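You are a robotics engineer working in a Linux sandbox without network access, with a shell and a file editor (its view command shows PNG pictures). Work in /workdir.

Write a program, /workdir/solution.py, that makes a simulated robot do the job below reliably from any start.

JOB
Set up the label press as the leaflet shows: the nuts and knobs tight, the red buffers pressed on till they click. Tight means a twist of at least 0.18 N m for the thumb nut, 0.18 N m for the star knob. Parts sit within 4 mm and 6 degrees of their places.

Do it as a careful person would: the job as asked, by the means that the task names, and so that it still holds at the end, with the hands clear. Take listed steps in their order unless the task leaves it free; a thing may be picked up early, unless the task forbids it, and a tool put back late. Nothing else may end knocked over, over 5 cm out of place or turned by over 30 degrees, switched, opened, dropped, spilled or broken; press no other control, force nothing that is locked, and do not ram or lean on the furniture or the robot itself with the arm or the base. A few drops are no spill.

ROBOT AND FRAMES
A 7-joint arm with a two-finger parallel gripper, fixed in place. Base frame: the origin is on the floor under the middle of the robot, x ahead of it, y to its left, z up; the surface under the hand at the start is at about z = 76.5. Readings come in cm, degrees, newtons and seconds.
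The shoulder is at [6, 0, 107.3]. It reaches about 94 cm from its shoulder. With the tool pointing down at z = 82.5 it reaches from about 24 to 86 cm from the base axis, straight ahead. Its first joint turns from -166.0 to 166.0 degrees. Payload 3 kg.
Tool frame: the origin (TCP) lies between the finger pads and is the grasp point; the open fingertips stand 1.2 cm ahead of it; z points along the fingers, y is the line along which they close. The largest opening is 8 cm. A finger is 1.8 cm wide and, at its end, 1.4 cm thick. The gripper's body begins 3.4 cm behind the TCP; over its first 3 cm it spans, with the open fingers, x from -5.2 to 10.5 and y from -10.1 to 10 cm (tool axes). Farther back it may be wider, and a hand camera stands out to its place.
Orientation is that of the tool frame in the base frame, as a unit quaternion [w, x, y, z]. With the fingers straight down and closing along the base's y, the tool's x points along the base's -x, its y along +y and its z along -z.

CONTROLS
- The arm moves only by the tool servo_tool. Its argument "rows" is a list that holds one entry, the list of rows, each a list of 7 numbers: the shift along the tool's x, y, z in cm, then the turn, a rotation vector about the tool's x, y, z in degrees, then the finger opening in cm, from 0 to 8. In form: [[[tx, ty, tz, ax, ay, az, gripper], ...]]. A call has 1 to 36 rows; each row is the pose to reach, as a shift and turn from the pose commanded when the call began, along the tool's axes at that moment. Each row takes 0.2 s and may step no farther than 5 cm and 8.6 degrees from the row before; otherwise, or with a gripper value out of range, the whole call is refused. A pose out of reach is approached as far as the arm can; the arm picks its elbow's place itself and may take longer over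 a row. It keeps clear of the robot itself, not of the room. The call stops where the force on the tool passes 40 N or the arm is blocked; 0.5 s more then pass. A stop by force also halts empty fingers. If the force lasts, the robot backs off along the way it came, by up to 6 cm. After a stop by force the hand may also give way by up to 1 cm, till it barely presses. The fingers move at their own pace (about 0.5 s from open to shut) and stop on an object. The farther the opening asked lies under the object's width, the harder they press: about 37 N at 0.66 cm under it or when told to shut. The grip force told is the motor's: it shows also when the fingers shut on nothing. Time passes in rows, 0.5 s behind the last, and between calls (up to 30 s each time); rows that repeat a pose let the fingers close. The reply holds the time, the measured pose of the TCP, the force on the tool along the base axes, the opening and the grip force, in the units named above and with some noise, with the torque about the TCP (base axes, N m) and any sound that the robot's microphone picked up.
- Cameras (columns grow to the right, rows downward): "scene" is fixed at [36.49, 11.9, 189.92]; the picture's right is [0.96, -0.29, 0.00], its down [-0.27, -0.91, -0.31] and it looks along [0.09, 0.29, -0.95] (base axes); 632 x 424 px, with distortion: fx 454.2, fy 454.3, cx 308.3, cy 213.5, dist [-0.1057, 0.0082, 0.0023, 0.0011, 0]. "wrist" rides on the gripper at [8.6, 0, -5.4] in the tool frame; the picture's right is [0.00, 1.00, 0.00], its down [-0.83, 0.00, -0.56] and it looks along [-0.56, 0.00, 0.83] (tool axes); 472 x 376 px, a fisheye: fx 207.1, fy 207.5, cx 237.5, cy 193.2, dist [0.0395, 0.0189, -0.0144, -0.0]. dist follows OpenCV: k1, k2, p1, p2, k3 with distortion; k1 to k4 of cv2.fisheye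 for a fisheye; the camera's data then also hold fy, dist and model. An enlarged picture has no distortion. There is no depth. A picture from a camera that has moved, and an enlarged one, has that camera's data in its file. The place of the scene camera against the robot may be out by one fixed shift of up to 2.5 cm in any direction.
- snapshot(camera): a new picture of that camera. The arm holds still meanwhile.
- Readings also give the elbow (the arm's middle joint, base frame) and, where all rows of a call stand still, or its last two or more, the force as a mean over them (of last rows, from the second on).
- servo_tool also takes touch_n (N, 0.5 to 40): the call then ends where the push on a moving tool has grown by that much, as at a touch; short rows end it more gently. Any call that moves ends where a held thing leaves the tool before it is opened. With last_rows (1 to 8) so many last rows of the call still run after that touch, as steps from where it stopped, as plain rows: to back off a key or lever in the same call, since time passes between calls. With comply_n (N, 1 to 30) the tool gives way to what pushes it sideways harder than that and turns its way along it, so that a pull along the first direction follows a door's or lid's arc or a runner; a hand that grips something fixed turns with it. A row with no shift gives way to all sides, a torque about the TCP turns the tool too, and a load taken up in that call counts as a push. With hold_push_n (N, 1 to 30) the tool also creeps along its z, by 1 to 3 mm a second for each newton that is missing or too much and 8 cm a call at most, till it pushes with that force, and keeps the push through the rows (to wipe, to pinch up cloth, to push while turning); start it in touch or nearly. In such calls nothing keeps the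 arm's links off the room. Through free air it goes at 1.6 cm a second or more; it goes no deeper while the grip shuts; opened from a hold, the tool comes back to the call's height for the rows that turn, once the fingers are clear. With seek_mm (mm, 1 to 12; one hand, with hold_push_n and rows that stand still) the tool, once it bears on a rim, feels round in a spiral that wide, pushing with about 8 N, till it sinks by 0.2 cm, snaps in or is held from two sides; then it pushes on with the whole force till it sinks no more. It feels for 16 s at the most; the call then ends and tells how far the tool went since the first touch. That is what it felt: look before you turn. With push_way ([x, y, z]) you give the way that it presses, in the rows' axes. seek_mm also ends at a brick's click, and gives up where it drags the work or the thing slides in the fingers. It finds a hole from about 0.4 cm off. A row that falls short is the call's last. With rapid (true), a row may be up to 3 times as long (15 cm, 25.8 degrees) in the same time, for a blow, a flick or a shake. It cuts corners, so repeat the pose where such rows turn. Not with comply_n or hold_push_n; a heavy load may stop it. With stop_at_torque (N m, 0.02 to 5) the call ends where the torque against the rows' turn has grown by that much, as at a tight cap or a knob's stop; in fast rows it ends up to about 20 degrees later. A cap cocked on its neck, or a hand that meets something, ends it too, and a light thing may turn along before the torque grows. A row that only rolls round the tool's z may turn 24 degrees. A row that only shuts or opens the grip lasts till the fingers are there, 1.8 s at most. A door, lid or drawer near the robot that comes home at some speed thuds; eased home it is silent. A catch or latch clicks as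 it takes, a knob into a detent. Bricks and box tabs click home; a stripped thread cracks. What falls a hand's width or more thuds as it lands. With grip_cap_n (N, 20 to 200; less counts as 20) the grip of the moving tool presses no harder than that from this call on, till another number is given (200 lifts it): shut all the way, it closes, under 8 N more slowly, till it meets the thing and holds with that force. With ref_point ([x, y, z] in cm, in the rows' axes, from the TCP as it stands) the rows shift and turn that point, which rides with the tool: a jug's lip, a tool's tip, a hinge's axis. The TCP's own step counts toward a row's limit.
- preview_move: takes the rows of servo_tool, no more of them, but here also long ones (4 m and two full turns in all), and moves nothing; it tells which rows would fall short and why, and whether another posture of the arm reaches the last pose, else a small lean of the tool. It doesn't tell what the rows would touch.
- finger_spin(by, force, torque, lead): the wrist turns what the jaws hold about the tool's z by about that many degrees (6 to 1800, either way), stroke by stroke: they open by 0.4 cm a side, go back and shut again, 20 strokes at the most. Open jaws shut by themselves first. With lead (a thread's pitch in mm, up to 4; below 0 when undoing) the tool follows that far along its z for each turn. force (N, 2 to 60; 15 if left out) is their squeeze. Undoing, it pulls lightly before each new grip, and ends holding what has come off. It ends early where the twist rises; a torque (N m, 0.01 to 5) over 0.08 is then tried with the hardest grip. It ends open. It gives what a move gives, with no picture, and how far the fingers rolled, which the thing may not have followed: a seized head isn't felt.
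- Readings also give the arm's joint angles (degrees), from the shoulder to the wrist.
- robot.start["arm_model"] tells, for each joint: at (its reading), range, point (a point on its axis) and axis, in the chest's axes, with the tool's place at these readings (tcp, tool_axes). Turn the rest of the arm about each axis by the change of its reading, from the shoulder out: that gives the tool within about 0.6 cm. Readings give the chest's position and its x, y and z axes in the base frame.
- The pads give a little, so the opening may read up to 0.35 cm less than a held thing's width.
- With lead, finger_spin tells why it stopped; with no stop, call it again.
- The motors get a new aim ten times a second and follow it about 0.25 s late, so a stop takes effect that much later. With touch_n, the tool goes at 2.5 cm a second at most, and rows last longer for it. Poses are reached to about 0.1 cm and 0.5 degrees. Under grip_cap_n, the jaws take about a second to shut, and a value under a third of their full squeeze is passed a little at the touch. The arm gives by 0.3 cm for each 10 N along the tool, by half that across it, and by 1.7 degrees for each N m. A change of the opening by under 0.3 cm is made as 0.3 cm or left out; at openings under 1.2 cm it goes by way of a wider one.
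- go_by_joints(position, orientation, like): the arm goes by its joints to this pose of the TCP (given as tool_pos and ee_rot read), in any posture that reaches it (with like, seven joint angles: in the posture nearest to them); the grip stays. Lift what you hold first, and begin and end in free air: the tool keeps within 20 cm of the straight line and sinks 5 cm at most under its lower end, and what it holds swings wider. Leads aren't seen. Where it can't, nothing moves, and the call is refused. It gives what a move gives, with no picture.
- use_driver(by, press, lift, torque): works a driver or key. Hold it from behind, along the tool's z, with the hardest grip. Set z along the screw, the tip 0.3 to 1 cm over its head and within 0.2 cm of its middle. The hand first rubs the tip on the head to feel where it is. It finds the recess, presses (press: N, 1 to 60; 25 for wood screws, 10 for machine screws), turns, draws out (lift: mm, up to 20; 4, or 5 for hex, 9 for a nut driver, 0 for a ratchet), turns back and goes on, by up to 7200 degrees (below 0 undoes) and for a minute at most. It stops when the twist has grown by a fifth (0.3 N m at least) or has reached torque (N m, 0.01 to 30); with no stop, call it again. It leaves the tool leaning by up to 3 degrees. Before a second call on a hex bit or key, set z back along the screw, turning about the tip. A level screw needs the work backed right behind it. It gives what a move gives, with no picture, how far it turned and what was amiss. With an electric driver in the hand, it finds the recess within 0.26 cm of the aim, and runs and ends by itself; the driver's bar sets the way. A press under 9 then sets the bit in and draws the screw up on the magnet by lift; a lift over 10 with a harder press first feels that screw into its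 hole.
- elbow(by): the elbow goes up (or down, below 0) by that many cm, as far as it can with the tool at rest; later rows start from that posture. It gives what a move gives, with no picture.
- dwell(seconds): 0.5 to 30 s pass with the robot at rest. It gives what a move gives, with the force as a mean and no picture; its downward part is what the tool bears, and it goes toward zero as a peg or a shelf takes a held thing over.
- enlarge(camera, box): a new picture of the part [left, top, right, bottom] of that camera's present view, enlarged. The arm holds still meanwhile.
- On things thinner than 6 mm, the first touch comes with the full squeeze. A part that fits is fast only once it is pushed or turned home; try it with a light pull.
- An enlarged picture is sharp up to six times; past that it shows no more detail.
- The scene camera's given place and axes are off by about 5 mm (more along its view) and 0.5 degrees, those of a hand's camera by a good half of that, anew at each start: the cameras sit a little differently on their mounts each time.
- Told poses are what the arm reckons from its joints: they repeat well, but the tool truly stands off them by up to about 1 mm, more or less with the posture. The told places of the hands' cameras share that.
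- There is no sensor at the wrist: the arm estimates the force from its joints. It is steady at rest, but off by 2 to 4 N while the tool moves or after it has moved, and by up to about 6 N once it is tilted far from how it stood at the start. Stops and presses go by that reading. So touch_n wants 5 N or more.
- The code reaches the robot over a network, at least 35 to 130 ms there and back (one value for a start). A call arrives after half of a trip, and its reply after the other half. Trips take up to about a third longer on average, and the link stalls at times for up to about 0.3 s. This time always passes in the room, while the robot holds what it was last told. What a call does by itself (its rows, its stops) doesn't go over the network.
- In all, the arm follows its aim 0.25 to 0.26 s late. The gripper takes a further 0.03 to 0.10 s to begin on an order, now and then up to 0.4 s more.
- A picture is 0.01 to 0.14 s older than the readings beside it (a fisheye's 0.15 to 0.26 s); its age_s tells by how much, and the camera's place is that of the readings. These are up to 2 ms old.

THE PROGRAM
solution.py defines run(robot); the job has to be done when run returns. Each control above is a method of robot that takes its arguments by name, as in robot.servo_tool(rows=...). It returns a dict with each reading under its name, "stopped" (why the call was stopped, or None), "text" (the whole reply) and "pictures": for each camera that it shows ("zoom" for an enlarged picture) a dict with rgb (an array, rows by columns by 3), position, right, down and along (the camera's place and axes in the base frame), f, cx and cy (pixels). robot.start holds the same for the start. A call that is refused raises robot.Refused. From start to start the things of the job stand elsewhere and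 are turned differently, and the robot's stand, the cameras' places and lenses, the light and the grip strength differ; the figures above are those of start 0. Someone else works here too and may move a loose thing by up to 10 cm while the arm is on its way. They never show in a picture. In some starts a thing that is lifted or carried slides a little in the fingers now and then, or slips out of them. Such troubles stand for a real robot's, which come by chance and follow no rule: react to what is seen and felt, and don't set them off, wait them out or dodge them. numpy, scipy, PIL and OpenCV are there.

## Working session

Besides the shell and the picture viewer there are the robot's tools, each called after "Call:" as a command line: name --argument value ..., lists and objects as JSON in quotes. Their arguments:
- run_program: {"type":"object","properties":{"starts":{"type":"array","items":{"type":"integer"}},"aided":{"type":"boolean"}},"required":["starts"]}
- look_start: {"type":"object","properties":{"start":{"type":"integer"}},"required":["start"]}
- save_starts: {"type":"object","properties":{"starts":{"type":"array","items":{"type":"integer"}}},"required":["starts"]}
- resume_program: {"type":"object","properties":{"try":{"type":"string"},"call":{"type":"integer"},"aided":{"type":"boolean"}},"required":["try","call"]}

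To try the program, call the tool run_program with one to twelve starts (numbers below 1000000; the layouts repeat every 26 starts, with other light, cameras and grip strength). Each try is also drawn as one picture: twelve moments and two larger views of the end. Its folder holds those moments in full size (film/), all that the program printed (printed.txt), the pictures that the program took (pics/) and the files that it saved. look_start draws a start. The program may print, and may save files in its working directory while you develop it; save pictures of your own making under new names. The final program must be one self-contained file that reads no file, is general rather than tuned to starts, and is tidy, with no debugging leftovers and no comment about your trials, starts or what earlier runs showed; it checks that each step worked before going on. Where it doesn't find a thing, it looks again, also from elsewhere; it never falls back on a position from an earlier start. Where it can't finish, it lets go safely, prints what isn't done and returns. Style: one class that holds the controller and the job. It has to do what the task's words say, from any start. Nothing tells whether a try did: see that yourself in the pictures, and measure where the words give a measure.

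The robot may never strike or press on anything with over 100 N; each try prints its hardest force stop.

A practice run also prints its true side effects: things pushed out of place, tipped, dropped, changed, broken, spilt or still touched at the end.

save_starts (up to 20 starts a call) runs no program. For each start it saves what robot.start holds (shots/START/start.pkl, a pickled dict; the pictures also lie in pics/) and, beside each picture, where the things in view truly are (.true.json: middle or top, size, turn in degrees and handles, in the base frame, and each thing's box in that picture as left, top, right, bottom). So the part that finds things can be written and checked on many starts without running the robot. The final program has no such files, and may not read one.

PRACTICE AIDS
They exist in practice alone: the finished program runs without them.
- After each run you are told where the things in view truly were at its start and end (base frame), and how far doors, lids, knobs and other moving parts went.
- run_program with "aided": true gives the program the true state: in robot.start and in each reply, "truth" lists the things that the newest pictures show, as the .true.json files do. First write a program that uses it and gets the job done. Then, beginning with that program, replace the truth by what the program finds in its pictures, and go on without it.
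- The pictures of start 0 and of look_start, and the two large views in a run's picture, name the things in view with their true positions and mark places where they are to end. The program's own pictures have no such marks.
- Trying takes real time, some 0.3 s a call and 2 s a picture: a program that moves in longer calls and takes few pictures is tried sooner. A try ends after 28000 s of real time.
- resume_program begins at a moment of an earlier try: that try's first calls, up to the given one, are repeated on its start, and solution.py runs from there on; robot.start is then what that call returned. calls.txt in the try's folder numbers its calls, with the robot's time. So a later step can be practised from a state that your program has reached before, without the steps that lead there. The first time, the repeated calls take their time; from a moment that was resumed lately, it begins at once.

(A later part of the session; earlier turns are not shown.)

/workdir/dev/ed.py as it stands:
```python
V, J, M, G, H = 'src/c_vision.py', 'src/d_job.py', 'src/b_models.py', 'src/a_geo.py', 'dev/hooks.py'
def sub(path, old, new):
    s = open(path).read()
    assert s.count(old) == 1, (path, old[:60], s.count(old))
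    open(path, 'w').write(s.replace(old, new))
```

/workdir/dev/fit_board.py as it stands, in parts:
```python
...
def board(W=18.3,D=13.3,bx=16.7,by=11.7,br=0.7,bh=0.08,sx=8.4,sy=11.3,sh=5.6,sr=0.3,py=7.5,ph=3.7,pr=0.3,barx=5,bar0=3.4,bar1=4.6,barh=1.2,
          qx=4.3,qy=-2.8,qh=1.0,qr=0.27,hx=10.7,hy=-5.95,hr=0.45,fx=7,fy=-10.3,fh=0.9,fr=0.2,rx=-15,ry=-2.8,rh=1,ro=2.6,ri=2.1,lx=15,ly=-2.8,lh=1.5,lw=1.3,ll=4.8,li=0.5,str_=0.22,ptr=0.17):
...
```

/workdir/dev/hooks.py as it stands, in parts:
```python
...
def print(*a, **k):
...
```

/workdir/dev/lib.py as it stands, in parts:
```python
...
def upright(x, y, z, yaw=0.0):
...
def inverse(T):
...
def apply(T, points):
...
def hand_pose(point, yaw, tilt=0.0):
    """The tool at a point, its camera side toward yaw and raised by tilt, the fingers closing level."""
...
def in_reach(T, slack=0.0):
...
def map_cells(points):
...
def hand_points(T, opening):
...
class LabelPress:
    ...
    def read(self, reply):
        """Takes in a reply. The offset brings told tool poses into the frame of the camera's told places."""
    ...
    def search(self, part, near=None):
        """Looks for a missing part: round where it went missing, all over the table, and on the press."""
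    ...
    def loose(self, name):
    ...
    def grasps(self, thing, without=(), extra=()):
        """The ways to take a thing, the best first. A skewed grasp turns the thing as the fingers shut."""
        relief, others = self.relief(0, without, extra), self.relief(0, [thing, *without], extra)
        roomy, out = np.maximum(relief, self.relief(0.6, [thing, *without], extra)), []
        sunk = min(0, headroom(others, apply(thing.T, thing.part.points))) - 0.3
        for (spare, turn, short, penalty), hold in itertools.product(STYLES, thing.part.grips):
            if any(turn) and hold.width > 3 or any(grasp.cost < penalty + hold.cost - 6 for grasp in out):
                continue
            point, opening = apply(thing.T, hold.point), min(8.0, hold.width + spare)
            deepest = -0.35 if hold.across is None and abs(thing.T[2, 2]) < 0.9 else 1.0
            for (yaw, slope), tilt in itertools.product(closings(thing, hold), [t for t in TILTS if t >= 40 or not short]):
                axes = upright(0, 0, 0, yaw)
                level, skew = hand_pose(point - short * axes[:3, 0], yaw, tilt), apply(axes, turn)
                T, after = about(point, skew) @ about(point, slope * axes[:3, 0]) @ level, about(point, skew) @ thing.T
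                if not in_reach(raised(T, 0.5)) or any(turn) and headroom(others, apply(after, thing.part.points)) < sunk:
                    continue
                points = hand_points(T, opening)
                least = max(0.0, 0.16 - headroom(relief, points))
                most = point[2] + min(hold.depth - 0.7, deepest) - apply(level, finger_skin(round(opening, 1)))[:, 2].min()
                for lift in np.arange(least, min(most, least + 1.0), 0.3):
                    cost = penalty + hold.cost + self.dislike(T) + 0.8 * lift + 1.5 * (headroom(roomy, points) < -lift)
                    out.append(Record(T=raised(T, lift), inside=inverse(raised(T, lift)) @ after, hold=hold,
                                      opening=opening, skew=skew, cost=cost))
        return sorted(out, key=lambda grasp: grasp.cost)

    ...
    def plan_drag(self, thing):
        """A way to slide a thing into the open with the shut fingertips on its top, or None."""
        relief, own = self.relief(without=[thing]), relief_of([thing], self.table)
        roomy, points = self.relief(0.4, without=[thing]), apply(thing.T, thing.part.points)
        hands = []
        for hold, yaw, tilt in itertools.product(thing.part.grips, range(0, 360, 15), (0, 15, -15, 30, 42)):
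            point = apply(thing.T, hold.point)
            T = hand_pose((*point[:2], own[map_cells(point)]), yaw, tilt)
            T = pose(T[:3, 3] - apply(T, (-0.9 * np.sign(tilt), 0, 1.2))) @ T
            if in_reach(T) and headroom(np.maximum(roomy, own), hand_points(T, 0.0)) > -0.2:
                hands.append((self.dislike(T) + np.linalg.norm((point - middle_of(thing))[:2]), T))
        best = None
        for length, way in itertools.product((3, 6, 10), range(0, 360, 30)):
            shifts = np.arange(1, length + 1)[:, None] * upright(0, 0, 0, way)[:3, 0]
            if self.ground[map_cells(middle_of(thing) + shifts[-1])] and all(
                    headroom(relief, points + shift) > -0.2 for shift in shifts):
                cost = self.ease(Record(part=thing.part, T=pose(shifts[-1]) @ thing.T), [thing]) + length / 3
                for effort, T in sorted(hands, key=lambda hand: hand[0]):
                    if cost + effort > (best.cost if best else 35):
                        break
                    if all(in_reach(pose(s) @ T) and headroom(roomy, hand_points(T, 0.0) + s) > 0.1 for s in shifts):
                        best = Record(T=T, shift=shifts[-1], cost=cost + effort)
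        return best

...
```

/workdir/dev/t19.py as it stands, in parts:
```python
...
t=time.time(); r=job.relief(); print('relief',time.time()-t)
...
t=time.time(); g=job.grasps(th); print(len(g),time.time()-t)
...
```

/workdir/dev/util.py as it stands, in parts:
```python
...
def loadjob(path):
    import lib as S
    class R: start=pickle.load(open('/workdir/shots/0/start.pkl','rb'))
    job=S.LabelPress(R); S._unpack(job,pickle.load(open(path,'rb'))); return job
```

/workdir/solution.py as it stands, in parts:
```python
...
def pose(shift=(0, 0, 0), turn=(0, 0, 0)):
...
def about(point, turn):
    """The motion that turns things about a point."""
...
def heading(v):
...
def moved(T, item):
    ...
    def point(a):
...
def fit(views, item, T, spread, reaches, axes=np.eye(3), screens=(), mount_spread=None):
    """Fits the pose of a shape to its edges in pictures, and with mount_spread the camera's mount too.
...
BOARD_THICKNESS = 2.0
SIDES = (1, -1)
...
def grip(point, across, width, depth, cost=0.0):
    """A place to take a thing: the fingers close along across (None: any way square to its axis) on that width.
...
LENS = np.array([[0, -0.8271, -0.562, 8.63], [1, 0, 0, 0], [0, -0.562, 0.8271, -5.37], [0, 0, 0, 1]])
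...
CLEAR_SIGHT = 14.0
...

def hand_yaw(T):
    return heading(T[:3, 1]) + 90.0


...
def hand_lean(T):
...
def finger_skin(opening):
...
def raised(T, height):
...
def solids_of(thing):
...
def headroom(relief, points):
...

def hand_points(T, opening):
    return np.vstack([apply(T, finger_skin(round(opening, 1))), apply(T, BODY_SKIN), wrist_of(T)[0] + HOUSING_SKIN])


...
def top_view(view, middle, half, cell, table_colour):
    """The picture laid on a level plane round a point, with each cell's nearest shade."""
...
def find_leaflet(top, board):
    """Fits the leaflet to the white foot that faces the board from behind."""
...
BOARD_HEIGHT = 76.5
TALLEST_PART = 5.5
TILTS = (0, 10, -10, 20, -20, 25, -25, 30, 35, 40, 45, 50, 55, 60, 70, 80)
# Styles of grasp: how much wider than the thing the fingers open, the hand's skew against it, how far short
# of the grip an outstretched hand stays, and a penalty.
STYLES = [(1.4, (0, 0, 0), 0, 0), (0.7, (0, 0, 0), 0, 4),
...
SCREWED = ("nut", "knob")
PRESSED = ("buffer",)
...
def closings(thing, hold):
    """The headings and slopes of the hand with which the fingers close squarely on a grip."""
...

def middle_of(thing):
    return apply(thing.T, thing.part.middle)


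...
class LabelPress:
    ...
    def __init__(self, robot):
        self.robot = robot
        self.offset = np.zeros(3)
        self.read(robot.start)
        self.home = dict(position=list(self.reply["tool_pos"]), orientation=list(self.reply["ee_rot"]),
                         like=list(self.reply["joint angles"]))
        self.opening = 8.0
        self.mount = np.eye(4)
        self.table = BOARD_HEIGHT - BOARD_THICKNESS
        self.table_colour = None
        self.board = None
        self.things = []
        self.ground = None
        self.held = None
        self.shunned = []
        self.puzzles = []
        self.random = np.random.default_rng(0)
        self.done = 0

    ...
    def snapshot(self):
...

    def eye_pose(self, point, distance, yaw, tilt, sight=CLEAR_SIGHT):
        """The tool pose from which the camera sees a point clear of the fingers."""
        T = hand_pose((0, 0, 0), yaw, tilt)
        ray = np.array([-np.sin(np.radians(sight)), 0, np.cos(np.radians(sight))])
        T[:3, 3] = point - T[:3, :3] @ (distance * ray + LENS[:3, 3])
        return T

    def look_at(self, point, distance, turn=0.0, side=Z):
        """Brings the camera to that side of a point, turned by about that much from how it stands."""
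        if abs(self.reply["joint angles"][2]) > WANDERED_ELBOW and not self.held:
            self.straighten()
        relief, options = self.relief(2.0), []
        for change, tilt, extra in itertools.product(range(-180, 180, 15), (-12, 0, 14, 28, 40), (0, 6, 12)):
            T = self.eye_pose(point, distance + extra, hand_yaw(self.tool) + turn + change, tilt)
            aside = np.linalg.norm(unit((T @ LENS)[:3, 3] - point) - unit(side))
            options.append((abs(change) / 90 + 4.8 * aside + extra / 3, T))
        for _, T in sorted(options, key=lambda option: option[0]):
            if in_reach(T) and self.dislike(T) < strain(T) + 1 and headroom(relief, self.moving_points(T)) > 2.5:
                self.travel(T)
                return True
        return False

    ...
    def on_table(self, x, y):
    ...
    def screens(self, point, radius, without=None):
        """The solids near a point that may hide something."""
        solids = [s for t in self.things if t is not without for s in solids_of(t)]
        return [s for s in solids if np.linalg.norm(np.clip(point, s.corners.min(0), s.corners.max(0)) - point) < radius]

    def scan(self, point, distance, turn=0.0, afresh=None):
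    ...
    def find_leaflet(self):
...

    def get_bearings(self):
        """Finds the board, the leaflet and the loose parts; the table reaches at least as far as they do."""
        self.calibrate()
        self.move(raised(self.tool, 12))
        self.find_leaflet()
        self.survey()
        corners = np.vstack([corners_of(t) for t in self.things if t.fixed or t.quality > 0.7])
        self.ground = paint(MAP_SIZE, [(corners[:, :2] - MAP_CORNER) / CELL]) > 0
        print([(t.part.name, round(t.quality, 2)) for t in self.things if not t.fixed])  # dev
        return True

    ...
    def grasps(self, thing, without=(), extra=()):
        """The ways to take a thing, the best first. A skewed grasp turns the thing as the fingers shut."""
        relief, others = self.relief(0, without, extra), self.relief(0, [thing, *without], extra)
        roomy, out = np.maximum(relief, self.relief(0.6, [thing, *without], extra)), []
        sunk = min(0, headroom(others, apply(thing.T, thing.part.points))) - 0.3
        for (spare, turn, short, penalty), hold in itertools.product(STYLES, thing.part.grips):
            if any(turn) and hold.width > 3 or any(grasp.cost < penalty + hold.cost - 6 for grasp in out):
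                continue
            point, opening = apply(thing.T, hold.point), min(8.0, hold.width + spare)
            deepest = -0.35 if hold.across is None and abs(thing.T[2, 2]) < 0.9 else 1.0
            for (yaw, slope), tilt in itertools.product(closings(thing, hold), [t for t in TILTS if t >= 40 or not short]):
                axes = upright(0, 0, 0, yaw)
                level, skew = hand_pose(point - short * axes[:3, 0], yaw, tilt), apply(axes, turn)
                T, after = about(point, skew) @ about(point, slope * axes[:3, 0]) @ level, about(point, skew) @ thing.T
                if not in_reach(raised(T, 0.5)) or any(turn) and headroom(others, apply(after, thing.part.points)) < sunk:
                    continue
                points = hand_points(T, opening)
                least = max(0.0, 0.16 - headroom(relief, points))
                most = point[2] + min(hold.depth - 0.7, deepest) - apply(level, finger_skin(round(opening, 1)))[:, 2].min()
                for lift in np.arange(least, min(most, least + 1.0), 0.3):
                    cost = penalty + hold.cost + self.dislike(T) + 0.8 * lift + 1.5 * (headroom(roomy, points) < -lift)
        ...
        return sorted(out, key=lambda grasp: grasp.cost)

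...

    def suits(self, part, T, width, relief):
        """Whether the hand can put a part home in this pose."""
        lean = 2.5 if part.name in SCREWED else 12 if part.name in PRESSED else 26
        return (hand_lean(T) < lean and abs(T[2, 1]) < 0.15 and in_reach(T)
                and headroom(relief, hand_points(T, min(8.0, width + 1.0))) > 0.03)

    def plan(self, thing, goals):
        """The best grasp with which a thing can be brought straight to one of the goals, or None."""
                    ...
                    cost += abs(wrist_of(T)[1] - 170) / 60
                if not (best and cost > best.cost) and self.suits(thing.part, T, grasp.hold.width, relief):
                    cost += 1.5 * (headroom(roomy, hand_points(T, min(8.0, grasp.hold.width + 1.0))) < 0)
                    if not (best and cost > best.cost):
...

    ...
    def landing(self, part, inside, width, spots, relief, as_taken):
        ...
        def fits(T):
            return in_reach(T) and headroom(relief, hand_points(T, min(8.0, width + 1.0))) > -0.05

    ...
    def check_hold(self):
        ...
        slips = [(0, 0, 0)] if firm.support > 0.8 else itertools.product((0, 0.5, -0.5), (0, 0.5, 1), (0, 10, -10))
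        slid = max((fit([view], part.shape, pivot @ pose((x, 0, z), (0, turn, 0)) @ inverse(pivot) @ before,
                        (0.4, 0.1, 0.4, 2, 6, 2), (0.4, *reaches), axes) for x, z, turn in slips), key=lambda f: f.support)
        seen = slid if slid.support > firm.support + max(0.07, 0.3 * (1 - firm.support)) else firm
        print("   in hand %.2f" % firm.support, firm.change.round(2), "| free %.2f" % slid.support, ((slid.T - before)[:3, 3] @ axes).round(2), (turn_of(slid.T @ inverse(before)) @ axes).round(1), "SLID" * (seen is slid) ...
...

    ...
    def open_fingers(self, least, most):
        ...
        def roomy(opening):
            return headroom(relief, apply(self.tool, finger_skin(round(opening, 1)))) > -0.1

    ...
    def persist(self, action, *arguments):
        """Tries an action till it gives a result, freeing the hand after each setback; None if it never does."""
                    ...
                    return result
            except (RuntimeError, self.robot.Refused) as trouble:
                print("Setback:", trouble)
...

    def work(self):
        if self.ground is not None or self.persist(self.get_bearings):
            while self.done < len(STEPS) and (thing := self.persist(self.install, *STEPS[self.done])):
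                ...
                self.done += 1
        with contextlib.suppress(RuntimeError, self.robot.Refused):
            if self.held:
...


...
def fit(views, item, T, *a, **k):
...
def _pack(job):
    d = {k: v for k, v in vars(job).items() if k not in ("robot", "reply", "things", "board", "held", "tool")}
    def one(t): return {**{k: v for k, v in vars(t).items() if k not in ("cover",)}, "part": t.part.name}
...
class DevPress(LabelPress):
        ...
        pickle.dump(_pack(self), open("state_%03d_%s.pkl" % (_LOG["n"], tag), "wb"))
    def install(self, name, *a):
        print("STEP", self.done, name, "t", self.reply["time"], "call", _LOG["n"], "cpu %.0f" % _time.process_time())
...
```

```bash
cd /workdir && export OMP_NUM_THREADS=1 OPENBLAS_NUM_THREADS=1 && cat > /tmp/e4.py <<'EOF'
import sys; sys.path.insert(0,'dev')
from ed import *
sub(J,'''            point, opening = apply(thing.T, hold.point), min(8.0, hold.width + spare)
''','''            point = apply(thing.T, hold.point)
''')
sub(J,'''                axes = upright(0, 0, 0, yaw)
''','''                axes, opening = upright(0, 0, 0, yaw), min(8.0, hold.width + spare + abs(slope) / 12)
''')
EOF
python3 /tmp/e4.py && python3 dev/build.py && python3 dev/t19.py | head -16
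```

```text
relief 0.013360261917114258
[[ 0.96  0.18  0.23 62.37]
 [-0.12  0.97 -0.23 18.16]
 [-0.26  0.19  0.95 76.44]
 [ 0.    0.    0.    1.  ]] 2.0
230 0.37274932861328125
2.6 [0.  0.  0.8] 10 15 [62.5 18.  78.6] 7.933937027764633
2.6 [0.  0.  0.8] -10 15 [62.5 18.  78.6] 7.933937027764633
3.5 [0.  0.  0.8] 20 23 [62.5 18.  78.8] 7.933937027764633
3.5 [0.  0.  0.8] -20 23 [62.5 18.  78.8] 7.933937027764633
3.9 [2.5 0.  0.8] 0 11 [64.9 17.7 76.9] 7.933937027764633
4.952010645752448
(np.float64(3.6272093557265546), array([62.94347906, 17.580569  , 79.410702  ]), array([ 2.59807621, -1.5       ,  0.        ]))
[('platen', array([62.5, 18. , 77.2])), ('buffer', array([61.4, 14.3, 75.4]))]
[0.  0.  0.8] -10 11 0 True least 2.53 others 1.43 [-1.   3.3  1.2] y dot -1.0
[0.  0.  0.8] -10 11 20 True least 2.68 others 1.69 [-1.   3.3  1.2] y dot -1.0
```

```bash
cd /workdir && python3 - <<'EOF'
import glob,re,numpy as np,collections
rows=[]
for f in sorted(glob.glob('runs/02[146]_start*/out.txt')+glob.glob('runs/01[0-9]_start*/out.txt')):
    L=open(f).read().split('\n')
    for i,l in enumerate(L):
        m=re.match(r'\s+pick (\w+) tilt (\d+) roll \S+ w ([\d.]+)',l)
        if m:
            w=next((x for x in L[i+1:i+5] if x.startswith('   width')),None)
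            if not w: continue
            at=[float(v) for v in w.split('at [')[1].strip(' ]').split()]
            j=next((k for k in range(i+1,len(L)) if L[k].startswith(('STEP','  pick','TIGHT'))),len(L))
            seg='\n'.join(L[i:j])
            slip='slipped' in seg or 'left the tool' in seg and 'CHAOS' in seg
            row=re.search(r'stopped in row (\d+): the held',seg)
            rows.append((f[5:-8],m[1],int(m[2]),at[2],float(w.split()[3]),slip,row and row[1]))
for r in rows:
    if r[5]: print(r)
for lo,hi in ((-2,0.3),(0.3,0.9),(0.9,1.2),(1.2,1.45),(1.45,3)):
    r=[x for x in rows if lo<=x[3]<hi]; print(lo,hi,len(r),sum(x[5] for x in r))
for lo,hi in ((0,5),(5,22),(22,90)):
    r=[x for x in rows if lo<=x[2]<hi]; print('tilt',lo,hi,len(r),sum(x[5] for x in r))
EOF
```

```text
('024_start78', 'nut', 0, 0.38, 35.2, True, '11')
('024_start78', 'platen', 0, 1.19, 34.8, True, '4')
('024_start78', 'pot', 10, -0.05, 34.7, True, '4')
('024_start80', 'strap', 0, 0.96, 38.1, True, '4')
('024_start81', 'block', 0, 0.03, 35.5, True, '5')
('024_start81', 'platen', 10, 1.26, 36.3, True, '8')
('024_start86', 'pot', 35, -0.03, 29.8, True, '4')
('024_start87', 'clamp', 0, 0.9, 40.2, True, '5')
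('024_start93', 'peg', 0, 0.35, 26.6, True, '18')
('026_start106', 'block', 20, 1.06, 37.0, True, '4')
('026_start109', 'block', 0, -0.01, 31.9, True, '4')
('026_start109', 'platen', 10, 1.34, 32.4, True, '9')
('026_start112', 'arm', 0, 1.01, 28.9, True, '4')
('026_start116', 'nut', 0, 0.8, 38.0, True, '9')
('026_start119', 'arm', 0, 0.93, 40.4, True, '3')
-2 0.3 215 4
0.3 0.9 137 3
0.9 1.2 116 6
1.2 1.45 25 2
1.45 3 9 0
tilt 0 5 419 10
tilt 5 22 58 4
tilt 22 90 25 1
```

```bash
cd /workdir && export OMP_NUM_THREADS=1 OPENBLAS_NUM_THREADS=1 && grep -h -A2 "pick platen" runs/02[146]*/out.txt | grep -v confirm | grep -v '^--' | paste - - | sed 's/F \[.*\] at/at/' | cut -c1-120 | sort | awk 'NR%2' ; cat > dev/t20.py <<'EOF'
import sys,time; sys.path.insert(0,'dev')
from util import *
from lib import *
job=loadjob(sorted(glob.glob('runs/024_start78/state_*step7.pkl'))[0])
th=job.loose('platen')[0]; goal=job.board.T@upright(0,-3,0,0)
relief=job.relief(without=[th])
for x in (0,2.5,4.6):
  for tilt in (0,10,-10,20,-20):
    for yaw in (0,180):
      out=[]
      for z in (1.41,1.71,2.01):
        T=goal@hand_pose((x,0,z),yaw,tilt)
        pts=hand_points(T,6.6); h=pts[:,2]-relief[map_cells(pts)]
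        out.append('%.2f %s'%(h.min(),apply(inverse(job.board.T),pts[h.argmin()]).round(1)))
      print(x,tilt,yaw,in_reach(T),out)
EOF
python3 dev/t20.py
```

```text
   in hand 0.95 [ 0.03 -0.   -0.    0.05 -0.19 -0.25] | free 0.95 [ 0.04 -0.   -0.  ] [ 0.1 -0.2 -0.2] 	  pick platen su
   in hand 0.96 [ 0.07  0.02 -0.02  0.32 -0.49 -0.4 ] | free 0.96 [ 0.07  0.02 -0.03] [ 0.5 -0.4 -0.4] 	  pick platen su
   in hand 0.97 [-0.02  0.02 -0.03 -0.14 -0.49 -0.12] | free 0.98 [-0.01  0.02 -0.04] [-0.1 -0.4 -0.1] 	  pick platen su
   in hand 1.00 [-0.13 -0.03 -0.   -0.16 -0.31  0.04] | free 1.00 [-0.13 -0.03 -0.  ] [-0.2 -0.3  0. ] 	  pick platen su
   width 5.52 grip 37.3 at [ 0.08 -0.    1.18]	  pick platen tilt 10 roll 104 w 5.6 cost 8.1
   width 5.54 grip 27.5 at [-0.01 -0.    1.23]	   in hand 0.99 [-0.03 -0.    0.01 -0.04 -0.06 -0.16] | free 0.99 [-0.03 
   width 5.54 grip 28.8 at [ 0.03 -0.    1.22]	  pick platen tilt 0 roll 110 w 5.6 cost 1.0
   width 5.54 grip 34.8 at [0.02 0.   1.19]	  pick platen tilt 0 roll 16 w 5.6 cost 1.0
   width 5.54 grip 35.7 at [0.01 0.   1.22]	   in hand 0.98 [ 0.02  0.07 -0.02  0.04 -0.26  0.01] | free 0.99 [ 0.03  0.
   width 5.54 grip 36.2 at [-0.04 -0.    1.08]	  pick platen tilt 0 roll 33 w 5.6 cost 1.0
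   width 5.54 grip 36.8 at [ 0.02 -0.    0.96]	  pick platen tilt 0 roll 65 w 5.6 cost 1.0
   width 5.54 grip 37.2 at [-0.03  0.    1.18]	  pick platen tilt 0 roll -57 w 5.6 cost 1.0
   width 5.54 grip 39.1 at [ 0.   -0.    1.17]	  pick platen tilt 25 roll 89 w 5.6 cost 9.6
   width 5.54 grip 39.7 at [ 0.08 -0.    1.23]	  pick platen tilt 0 roll 106 w 5.6 cost 1.0
   width 5.55 grip 30.0 at [ 0.03 -0.    1.17]	  pick platen tilt 0 roll 110 w 5.6 cost 1.0
   width 5.55 grip 32.9 at [-0.11 -0.    1.18]	  pick platen tilt 10 roll 120 w 5.6 cost 6.0
   width 5.55 grip 38.6 at [-0.03 -0.    1.17]	   in hand 0.98 [ 0.01  0.01 -0.01 -0.04 -0.3   0.21] | free 0.98 [ 0.02 
   width 5.55 grip 41.6 at [0.02 0.   1.28]	   stopped: stopped in row 6: the held thing left the tool; the commanded po
   width 5.56 grip 37.5 at [-0.6   0.    1.35]	  pick platen tilt 0 roll -80 w 5.6 cost 1.0
   width 5.57 grip 22.7 at [0.   0.   1.19]	  pick platen tilt 0 roll -74 w 5.6 cost 1.0
   width 5.58 grip 25.8 at [0.06 0.   1.2 ]	   stopped: stopped in row 4: the held thing left the tool; the commanded po
   width 5.58 grip 32.4 at [-0.2  -0.    1.24]	  pick platen tilt 0 roll 109 w 5.6 cost 1.0
   width 5.59 grip 23.3 at [-0.49 -0.    1.1 ]	  pick platen tilt 0 roll 95 w 5.6 cost 1.0
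  pick platen support 0.99 [ 0.09 -0.06 -0.11] tilt 0 roll -57 w 5.6 cost 1.0	   width 5.55 grip 28.9 at [-0.02  0.    1
  pick platen support 0.99 [-0.07  0.01  0.01] tilt 10 roll 104 w 5.6 cost 8.1	   width 5.58 grip 30.6 at [-0.16  0.    
  pick platen support 1.00 [-0.06  0.    0.01] tilt 0 roll 74 w 5.6 cost 3.5	   width 5.55 grip 42.3 at [-0.04  0.    1.
0 0 0 True ['-0.44 [3.  4.8 4.5]', '-0.14 [3.  4.8 4.8]', '0.16 [3.  4.8 5.1]']
0 0 180 True ['-0.44 [3.  4.8 4.5]', '-0.14 [3.  4.8 4.8]', '0.16 [3.  4.8 5.1]']
0 10 0 True ['-1.01 [-3.5  4.8  3.9]', '-0.71 [-3.5  4.8  4.2]', '-0.41 [-3.5  4.8  4.5]']
0 10 180 True ['-1.01 [3.5 4.8 3.9]', '-0.71 [3.5 4.8 4.2]', '-0.41 [3.5 4.8 4.5]']
0 -10 0 True ['-1.01 [3.5 4.8 3.9]', '-0.71 [3.5 4.8 4.2]', '-0.41 [3.5 4.8 4.5]']
0 -10 180 True ['-1.01 [-3.5  4.8  3.9]', '-0.71 [-3.5  4.8  4.2]', '-0.41 [-3.5  4.8  4.5]']
0 20 0 True ['-1.65 [-3.9  4.8  3.3]', '-1.35 [-3.9  4.8  3.6]', '-1.05 [-3.9  4.8  3.9]']
0 20 180 True ['-1.42 [3.3 4.8 3.5]', '-1.12 [3.3 4.8 3.8]', '-0.82 [3.3 4.8 4.1]']
0 -20 0 True ['-1.42 [3.3 4.8 3.5]', '-1.12 [3.3 4.8 3.8]', '-0.82 [3.3 4.8 4.1]']
0 -20 180 False ['-1.65 [-3.9  4.8  3.3]', '-1.35 [-3.9  4.8  3.6]', '-1.05 [-3.9  4.8  3.9]']
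2.5 0 0 True ['-0.44 [3.5 4.8 4.5]', '-0.14 [3.5 4.8 4.8]', '0.16 [3.5 4.8 5.1]']
2.5 0 180 True ['-0.44 [3.5 4.8 4.5]', '-0.14 [3.5 4.8 4.8]', '0.16 [3.5 4.8 5.1]']
2.5 10 0 True ['-0.20 [3.6 4.8 4.8]', '0.10 [3.6 4.8 5.1]', '0.40 [3.6 4.8 5.4]']
2.5 10 180 True ['-0.54 [3.4 4.8 4.4]', '-0.24 [3.4 4.8 4.7]', '0.06 [3.4 4.8 5. ]']
2.5 -10 0 True ['-0.54 [3.4 4.8 4.4]', '-0.24 [3.4 4.8 4.7]', '0.06 [3.4 4.8 5. ]']
2.5 -10 180 True ['-0.20 [3.6 4.8 4.8]', '0.10 [3.6 4.8 5.1]', '0.40 [3.6 4.8 5.4]']
2.5 20 0 True ['-0.11 [ 2.   1.8 -0.1]', '0.19 [2.  1.8 0.2]', '0.49 [2.  1.8 0.5]']
2.5 20 180 True ['-0.51 [3.2 4.8 4.4]', '-0.21 [3.2 4.8 4.7]', '0.09 [3.2 4.8 5. ]']
2.5 -20 0 True ['-1.00 [13.8 -1.   0.6]', '-0.70 [13.8 -1.   0.9]', '-0.40 [13.8 -1.   1.2]']
2.5 -20 180 True ['-0.11 [ 2.   1.8 -0.1]', '0.19 [2.  1.8 0.2]', '0.49 [2.  1.8 0.5]']
4.6 0 0 True ['-0.44 [3.6 4.8 4.5]', '-0.14 [3.6 4.8 4.8]', '0.16 [3.6 4.8 5.1]']
4.6 0 180 True ['-0.44 [3.6 4.8 4.5]', '-0.14 [3.6 4.8 4.8]', '0.16 [3.6 4.8 5.1]']
4.6 10 0 True ['-0.66 [3.1 4.8 4.3]', '-0.36 [3.1 4.8 4.6]', '-0.06 [3.1 4.8 4.9]']
4.6 10 180 True ['-0.20 [3.5 4.8 4.8]', '0.10 [3.5 4.8 5.1]', '0.40 [3.5 4.8 5.4]']
4.6 -10 0 True ['-0.20 [3.5 4.8 4.8]', '0.10 [3.5 4.8 5.1]', '0.40 [3.5 4.8 5.4]']
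4.6 -10 180 True ['-0.66 [3.1 4.8 4.3]', '-0.36 [3.1 4.8 4.6]', '-0.06 [3.1 4.8 4.9]']
4.6 20 0 True ['-0.74 [3.2 4.8 4.2]', '-0.44 [3.2 4.8 4.5]', '-0.14 [3.2 4.8 4.8]']
4.6 20 180 True ['-0.68 [8.5 7.5 3.3]', '-0.38 [8.5 7.5 3.6]', '-0.08 [8.5 7.5 3.9]']
4.6 -20 0 True ['-1.00 [15.9 -1.   0.6]', '-0.70 [15.9 -1.   0.9]', '-0.40 [15.9 -1.   1.2]']
4.6 -20 180 True ['-0.74 [3.2 4.8 4.2]', '-0.44 [3.2 4.8 4.5]', '-0.14 [3.2 4.8 4.8]']
```

```bash
cd /workdir && cat > /tmp/e5.py <<'EOF'
import sys; sys.path.insert(0,'dev')
from ed import *
sub(J,'''        if self.ground is not None or self.persist(self.get_bearings):''','''        if self.persist(self.get_bearings):''')
sub(H,'''    def install(self, name, *a):''','''    def get_bearings(self):
        return self.ground is not None or super().get_bearings()
    def install(self, name, *a):''')
EOF
python3 /tmp/e5.py; python3 dev/build.py final; awk 'length>120{print NR": "length": "$0}' solution.py; python3 - <<'EOF'
import ast,re,collections
src=open('/workdir/solution.py').read(); t=ast.parse(src)
names=collections.Counter(re.findall(r'[A-Za-z_]\w*',src))
for n in ast.walk(t):
    if isinstance(n,(ast.FunctionDef,ast.ClassDef)) and names[n.name]<2: print('unused def',n.name)
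    if isinstance(n,ast.Name) and isinstance(n.ctx,ast.Store) and names[n.id]<2: print('unused',n.id,n.lineno)
    if isinstance(n,ast.FunctionDef):
        loads={x.id for x in ast.walk(n) if isinstance(x,ast.Name) and isinstance(x.ctx,ast.Load)}
        for x in ast.walk(n):
            if isinstance(x,ast.Name) and isinstance(x.ctx,ast.Store) and x.id not in loads and x.id!='_': print('unused local',n.name,x.id)
        for a in n.args.args:
            if a.arg not in loads: print('unused arg',n.name,a.arg)
print(len(src.splitlines()))
EOF
python3 -m pyflakes solution.py 2>&1 | head; grep -n "print(" solution.py
```

```text
467: 122:          [grip((0, 0, 3.3), None, 1.5, 0.75), grip((0, 0, 4.35), None, 1.5, 0.75, 2), grip((0, 0, 2.7), Z, 5.4, 0.4, 5)]),
920: 124:     return [(heading(s * way) - 90, np.degrees(np.arcsin(s * way[2]))) for way in ways for s in SIDES if abs(way[2]) < 0.65]
1158: 121:         for roll, tilt, distance in ((-90, 0, 27), (0, -10, 22), (0, 25, 30), (90, 25, 22), (180, 28, 28), (180, 0, 20)):
1174: 124:         beside = apply(fine.T, [(x * s, y, -BOARD_THICKNESS) for s in SIDES for x in range(21, 28) for y in range(-15, 16)])
1194: 121:         return [s for s in solids if np.linalg.norm(np.clip(point, s.corners.min(0), s.corners.max(0)) - point) < radius]
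1243: 122:         screens = [s for t in known if np.linalg.norm(middle_of(t) - point) < 25 for s in moved(t.T, t.part.shape).solids]
1273: 123:             found = find_leaflet(top_view(self.snapshot(), self.on_table(0, 25), 55, 0.3, self.table_colour), self.board.T)
1353: 123:             for (yaw, slope), tilt in itertools.product(closings(thing, hold), [t for t in TILTS if t >= 40 or not short]):
1357: 122:                 if not in_reach(raised(T, 0.5)) or any(turn) and headroom(others, apply(after, thing.part.points)) < sunk:
1361: 123:                 most = point[2] + min(hold.depth - 0.7, deepest) - apply(level, finger_skin(round(opening, 1)))[:, 2].min()
1551: 123:                         (0.4, 0.1, 0.4, 2, 6, 2), (0.4, *reaches), axes) for x, z, turn in slips), key=lambda f: f.support)
unused def run
unused def __init__
unused arg eye_pose self
unused arg suits self
1855
python3.13: No module named pyflakes
1830:                print("Setback:", trouble)
1851:        print("Not done: " + ", ".join(left) if left else "The label press is set up.")
```

```bash
cd /workdir && export OMP_NUM_THREADS=1 OPENBLAS_NUM_THREADS=1 && cat > /tmp/e6.py <<'EOF'
import sys,re; sys.path.insert(0,'dev')
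from ed import *
sub(M,'''         [grip((0, 0, 3.3), None, 1.5, 0.75), grip((0, 0, 4.35), None, 1.5, 0.75, 2), grip((0, 0, 2.7), Z, 5.4, 0.4, 5)]),''',
'''         [grip((0, 0, 3.3), None, 1.5, 0.75), grip((0, 0, 4.35), None, 1.5, 0.75, 2),
          grip((0, 0, 2.7), Z, 5.4, 0.4, 5)]),''')
sub(J,'''    return [(heading(s * way) - 90, np.degrees(np.arcsin(s * way[2]))) for way in ways for s in SIDES if abs(way[2]) < 0.65]''',
'''    return [(heading(s * way) - 90, np.degrees(np.arcsin(s * way[2])))
            for way in ways for s in SIDES if abs(way[2]) < 0.65]''')
sub(J,'''        for roll, tilt, distance in ((-90, 0, 27), (0, -10, 22), (0, 25, 30), (90, 25, 22), (180, 28, 28), (180, 0, 20)):''',
'''        for roll, tilt, distance in BOARD_VIEWS:''')
sub(J,'''TALLEST_PART = 5.5
''','''TALLEST_PART = 5.5
# The hand's roll, tilt and distance for the pictures from which the camera's mount is found.
BOARD_VIEWS = ((-90, 0, 27), (0, -10, 22), (0, 25, 30), (90, 25, 22), (180, 28, 28), (180, 0, 20))
''')
sub(J,'''        beside = apply(fine.T, [(x * s, y, -BOARD_THICKNESS) for s in SIDES for x in range(21, 28) for y in range(-15, 16)])
''','''        beside = np.array([self.on_table(x * s, y) for s in SIDES for x in range(21, 28) for y in range(-15, 16)])
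''')
sub(J,'''        solids = [s for t in self.things if t is not without for s in solids_of(t)]
        return [s for s in solids if np.linalg.norm(np.clip(point, s.corners.min(0), s.corners.max(0)) - point) < radius]
''','''        return [s for t in self.things if t is not without for s in solids_of(t)
                if np.linalg.norm(np.clip(point, s.corners.min(0), s.corners.max(0)) - point) < radius]
''')
sub(J,'''        screens = [s for t in known if np.linalg.norm(middle_of(t) - point) < 25 for s in moved(t.T, t.part.shape).solids]
''','''        screens = [s for t in known if np.linalg.norm(middle_of(t) - point) < 25
                   for s in moved(t.T, t.part.shape).solids]
''')
sub(J,'''            found = find_leaflet(top_view(self.snapshot(), self.on_table(0, 25), 55, 0.3, self.table_colour), self.board.T)
''','''            top = top_view(self.snapshot(), self.on_table(0, 25), 55, 0.3, self.table_colour)
            found = find_leaflet(top, self.board.T)
''')
sub(J,'''            for (yaw, slope), tilt in itertools.product(closings(thing, hold), [t for t in TILTS if t >= 40 or not short]):
''','''            tilts = [tilt for tilt in TILTS if tilt >= 40 or not short]
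            for (yaw, slope), tilt in itertools.product(closings(thing, hold), tilts):
''')
sub(J,'''                T, after = about(point, skew) @ about(point, slope * axes[:3, 0]) @ level, about(point, skew) @ thing.T
                if not in_reach(raised(T, 0.5)) or any(turn) and headroom(others, apply(after, thing.part.points)) < sunk:
                    continue
                points = hand_points(T, opening)
                least = max(0.0, 0.16 - headroom(relief, points))
                most = point[2] + min(hold.depth - 0.7, deepest) - apply(level, finger_skin(round(opening, 1)))[:, 2].min()
''','''                T, after = about(point, skew) @ about(point, slope * axes[:3, 0]) @ level, about(point, skew) @ thing.T
                jams = any(turn) and headroom(others, apply(after, thing.part.points)) < sunk
                if jams or not in_reach(raised(T, 0.5)):
                    continue
                points, tips = hand_points(T, opening), finger_points(level, opening)[:, 2].min()
                least, most = max(0.0, 0.16 - headroom(relief, points)), point[2] + highest - tips
''')
sub(J,'''            deepest = -0.35 if hold.across is None and abs(thing.T[2, 2]) < 0.9 else 1.0
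''','''            rolls = hold.across is None and abs(thing.T[2, 2]) < 0.9
            highest = min(hold.depth - 0.7, -0.35 if rolls else 1.0)
''')
sub(M,'''def hand_points(T, opening):
    return np.vstack([apply(T, finger_skin(round(opening, 1))), apply''','''def finger_points(T, opening):
    return apply(T, finger_skin(round(opening, 1)))


def hand_points(T, opening):
    return np.vstack([finger_points(T, opening), apply''')
sub(J,'''headroom(relief, apply(self.tool, finger_skin(round(opening, 1)))) > -0.1''','''headroom(relief, finger_points(self.tool, opening)) > -0.1''')
sub(J,'''        slid = max((fit([view], part.shape, pivot @ pose((x, 0, z), (0, turn, 0)) @ inverse(pivot) @ before,
                        (0.4, 0.1, 0.4, 2, 6, 2), (0.4, *reaches), axes) for x, z, turn in slips), key=lambda f: f.support)
''','''        starts = [pivot @ pose((x, 0, z), (0, turn, 0)) @ inverse(pivot) @ before for x, z, turn in slips]
        slid = max((fit([view], part.shape, T, (0.4, 0.1, 0.4, 2, 6, 2), (0.4, *reaches), axes) for T in starts),
                   key=lambda fitted: fitted.support)
''')
# eye_pose and suits need nothing of the job
sub(J,'''    def eye_pose(self, point, distance, yaw, tilt, sight=CLEAR_SIGHT):
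        """The tool pose from which the camera sees a point clear of the fingers."""
        T = hand_pose((0, 0, 0), yaw, tilt)
        ray = np.array([-np.sin(np.radians(sight)), 0, np.cos(np.radians(sight))])
        T[:3, 3] = point - T[:3, :3] @ (distance * ray + LENS[:3, 3])
        return T

''','')
sub(M,'''def hand_yaw(T):''','''def eye_pose(point, distance, yaw, tilt, sight=CLEAR_SIGHT):
    """The tool pose from which the camera sees a point clear of the fingers."""
    T = hand_pose((0, 0, 0), yaw, tilt)
    ray = np.array([-np.sin(np.radians(sight)), 0, np.cos(np.radians(sight))])
    T[:3, 3] = point - T[:3, :3] @ (distance * ray + LENS[:3, 3])
    return T


def hand_yaw(T):''')
sub(J,'''    def suits(self, part, T, width, relief):
        """Whether the hand can put a part home in this pose."""
        lean = 2.5 if part.name in SCREWED else 12 if part.name in PRESSED else 26
        return (hand_lean(T) < lean and abs(T[2, 1]) < 0.15 and in_reach(T)
                and headroom(relief, hand_points(T, min(8.0, width + 1.0))) > 0.03)

''','')
sub(J,'''def middle_of(thing):''','''def release_room(relief, T, width):
    """The hand's headroom in a pose when it lets go of something that wide."""
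    return headroom(relief, hand_points(T, min(8.0, width + 1.0)))


def suits(part, T, width, relief):
    """Whether the hand can put a part home in this pose."""
    lean = 2.5 if part.name in SCREWED else 12 if part.name in PRESSED else 26
    return hand_lean(T) < lean and abs(T[2, 1]) < 0.15 and in_reach(T) and release_room(relief, T, width) > 0.03


def middle_of(thing):''')
sub(J,'''(headroom(roomy, hand_points(T, min(8.0, grasp.hold.width + 1.0))) < 0)''','''(release_room(roomy, T, grasp.hold.width) < 0)''')
sub(J,'''headroom(relief, hand_points(T, min(8.0, width + 1.0))) > -0.05''','''release_room(relief, T, width) > -0.05''')
s=open(J).read().replace('self.eye_pose(','eye_pose(').replace('self.suits(','suits(')
s=s.replace('''except (RuntimeError, self.robot.Refused) as trouble:''','''except self.troubles as trouble:''').replace('contextlib.suppress(RuntimeError, self.robot.Refused)','contextlib.suppress(*self.troubles)')
s=s.replace('''        self.robot = robot
''','''        self.robot = robot
        self.troubles = (RuntimeError, ValueError, cv2.error, robot.Refused)
''')
open(J,'w').write(s)
sub(H,'''if k not in ("robot", "reply",''','''if k not in ("robot", "troubles", "reply",''')
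sub('dev/util.py','''class R: start=''','''class R: Refused=KeyError; start=''')
EOF
python3 /tmp/e6.py && python3 dev/build.py final && awk 'length>120{print NR": "length": "$0}' solution.py; python3 dev/build.py && python3 dev/t19.py | head -13 | tail -8; timeout 300 python3 dev/t13.py | head -4
```

```text
230 0.27968835830688477
2.6 [0.  0.  0.8] 10 15 [62.5 18.  78.6] 7.933937027764633
2.6 [0.  0.  0.8] -10 15 [62.5 18.  78.6] 7.933937027764633
3.5 [0.  0.  0.8] 20 23 [62.5 18.  78.8] 7.933937027764633
3.5 [0.  0.  0.8] -20 23 [62.5 18.  78.8] 7.933937027764633
3.9 [2.5 0.  0.8] 0 11 [64.9 17.7 76.9] 7.933937027764633
4.952010645752448
(np.float64(3.6272093557265546), array([62.94347906, 17.580569  , 79.410702  ]), array([ 2.59807621, -1.5       ,  0.        ]))
022_start33 nut cost 28 tilt 45->-25 axis 110 at [-30.   1.  -0.] 2s | cost 13 tilt 50->-20 axis 20 at [-31.   0.  -2.] 9s
022_start33 buffer cost 29 tilt 45->-20 axis 115 at [-24.   1.  -1.] 13s | cost 13 tilt -25->45 axis 20 at [-24.  -0.  -2.] 5s
021_start64 nut cost 28 tilt 45->-25 axis 110 at [-25.   1.  -0.] 2s | cost 13 tilt -25->40 axis 25 at [-25.  -0.  -2.] 8s
021_start64 buffer cost 29 tilt 45->-20 axis 115 at [-24.   1.  -1.] 12s | cost 13 tilt -25->45 axis 20 at [-24.  -0.  -2.] 5s
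```

```bash
cd /workdir && sed -i 's/_R\["steps"\] = {.*/_R["steps"] = set(map(int, rng.choice(18, 4, replace=False)))/' dev/x10.py && grep steps dev/x10.py | head -1 && python3 dev/build.py dev/x10.py
```

```text
        _R["steps"] = set(map(int, rng.choice(18, 4, replace=False)))
```

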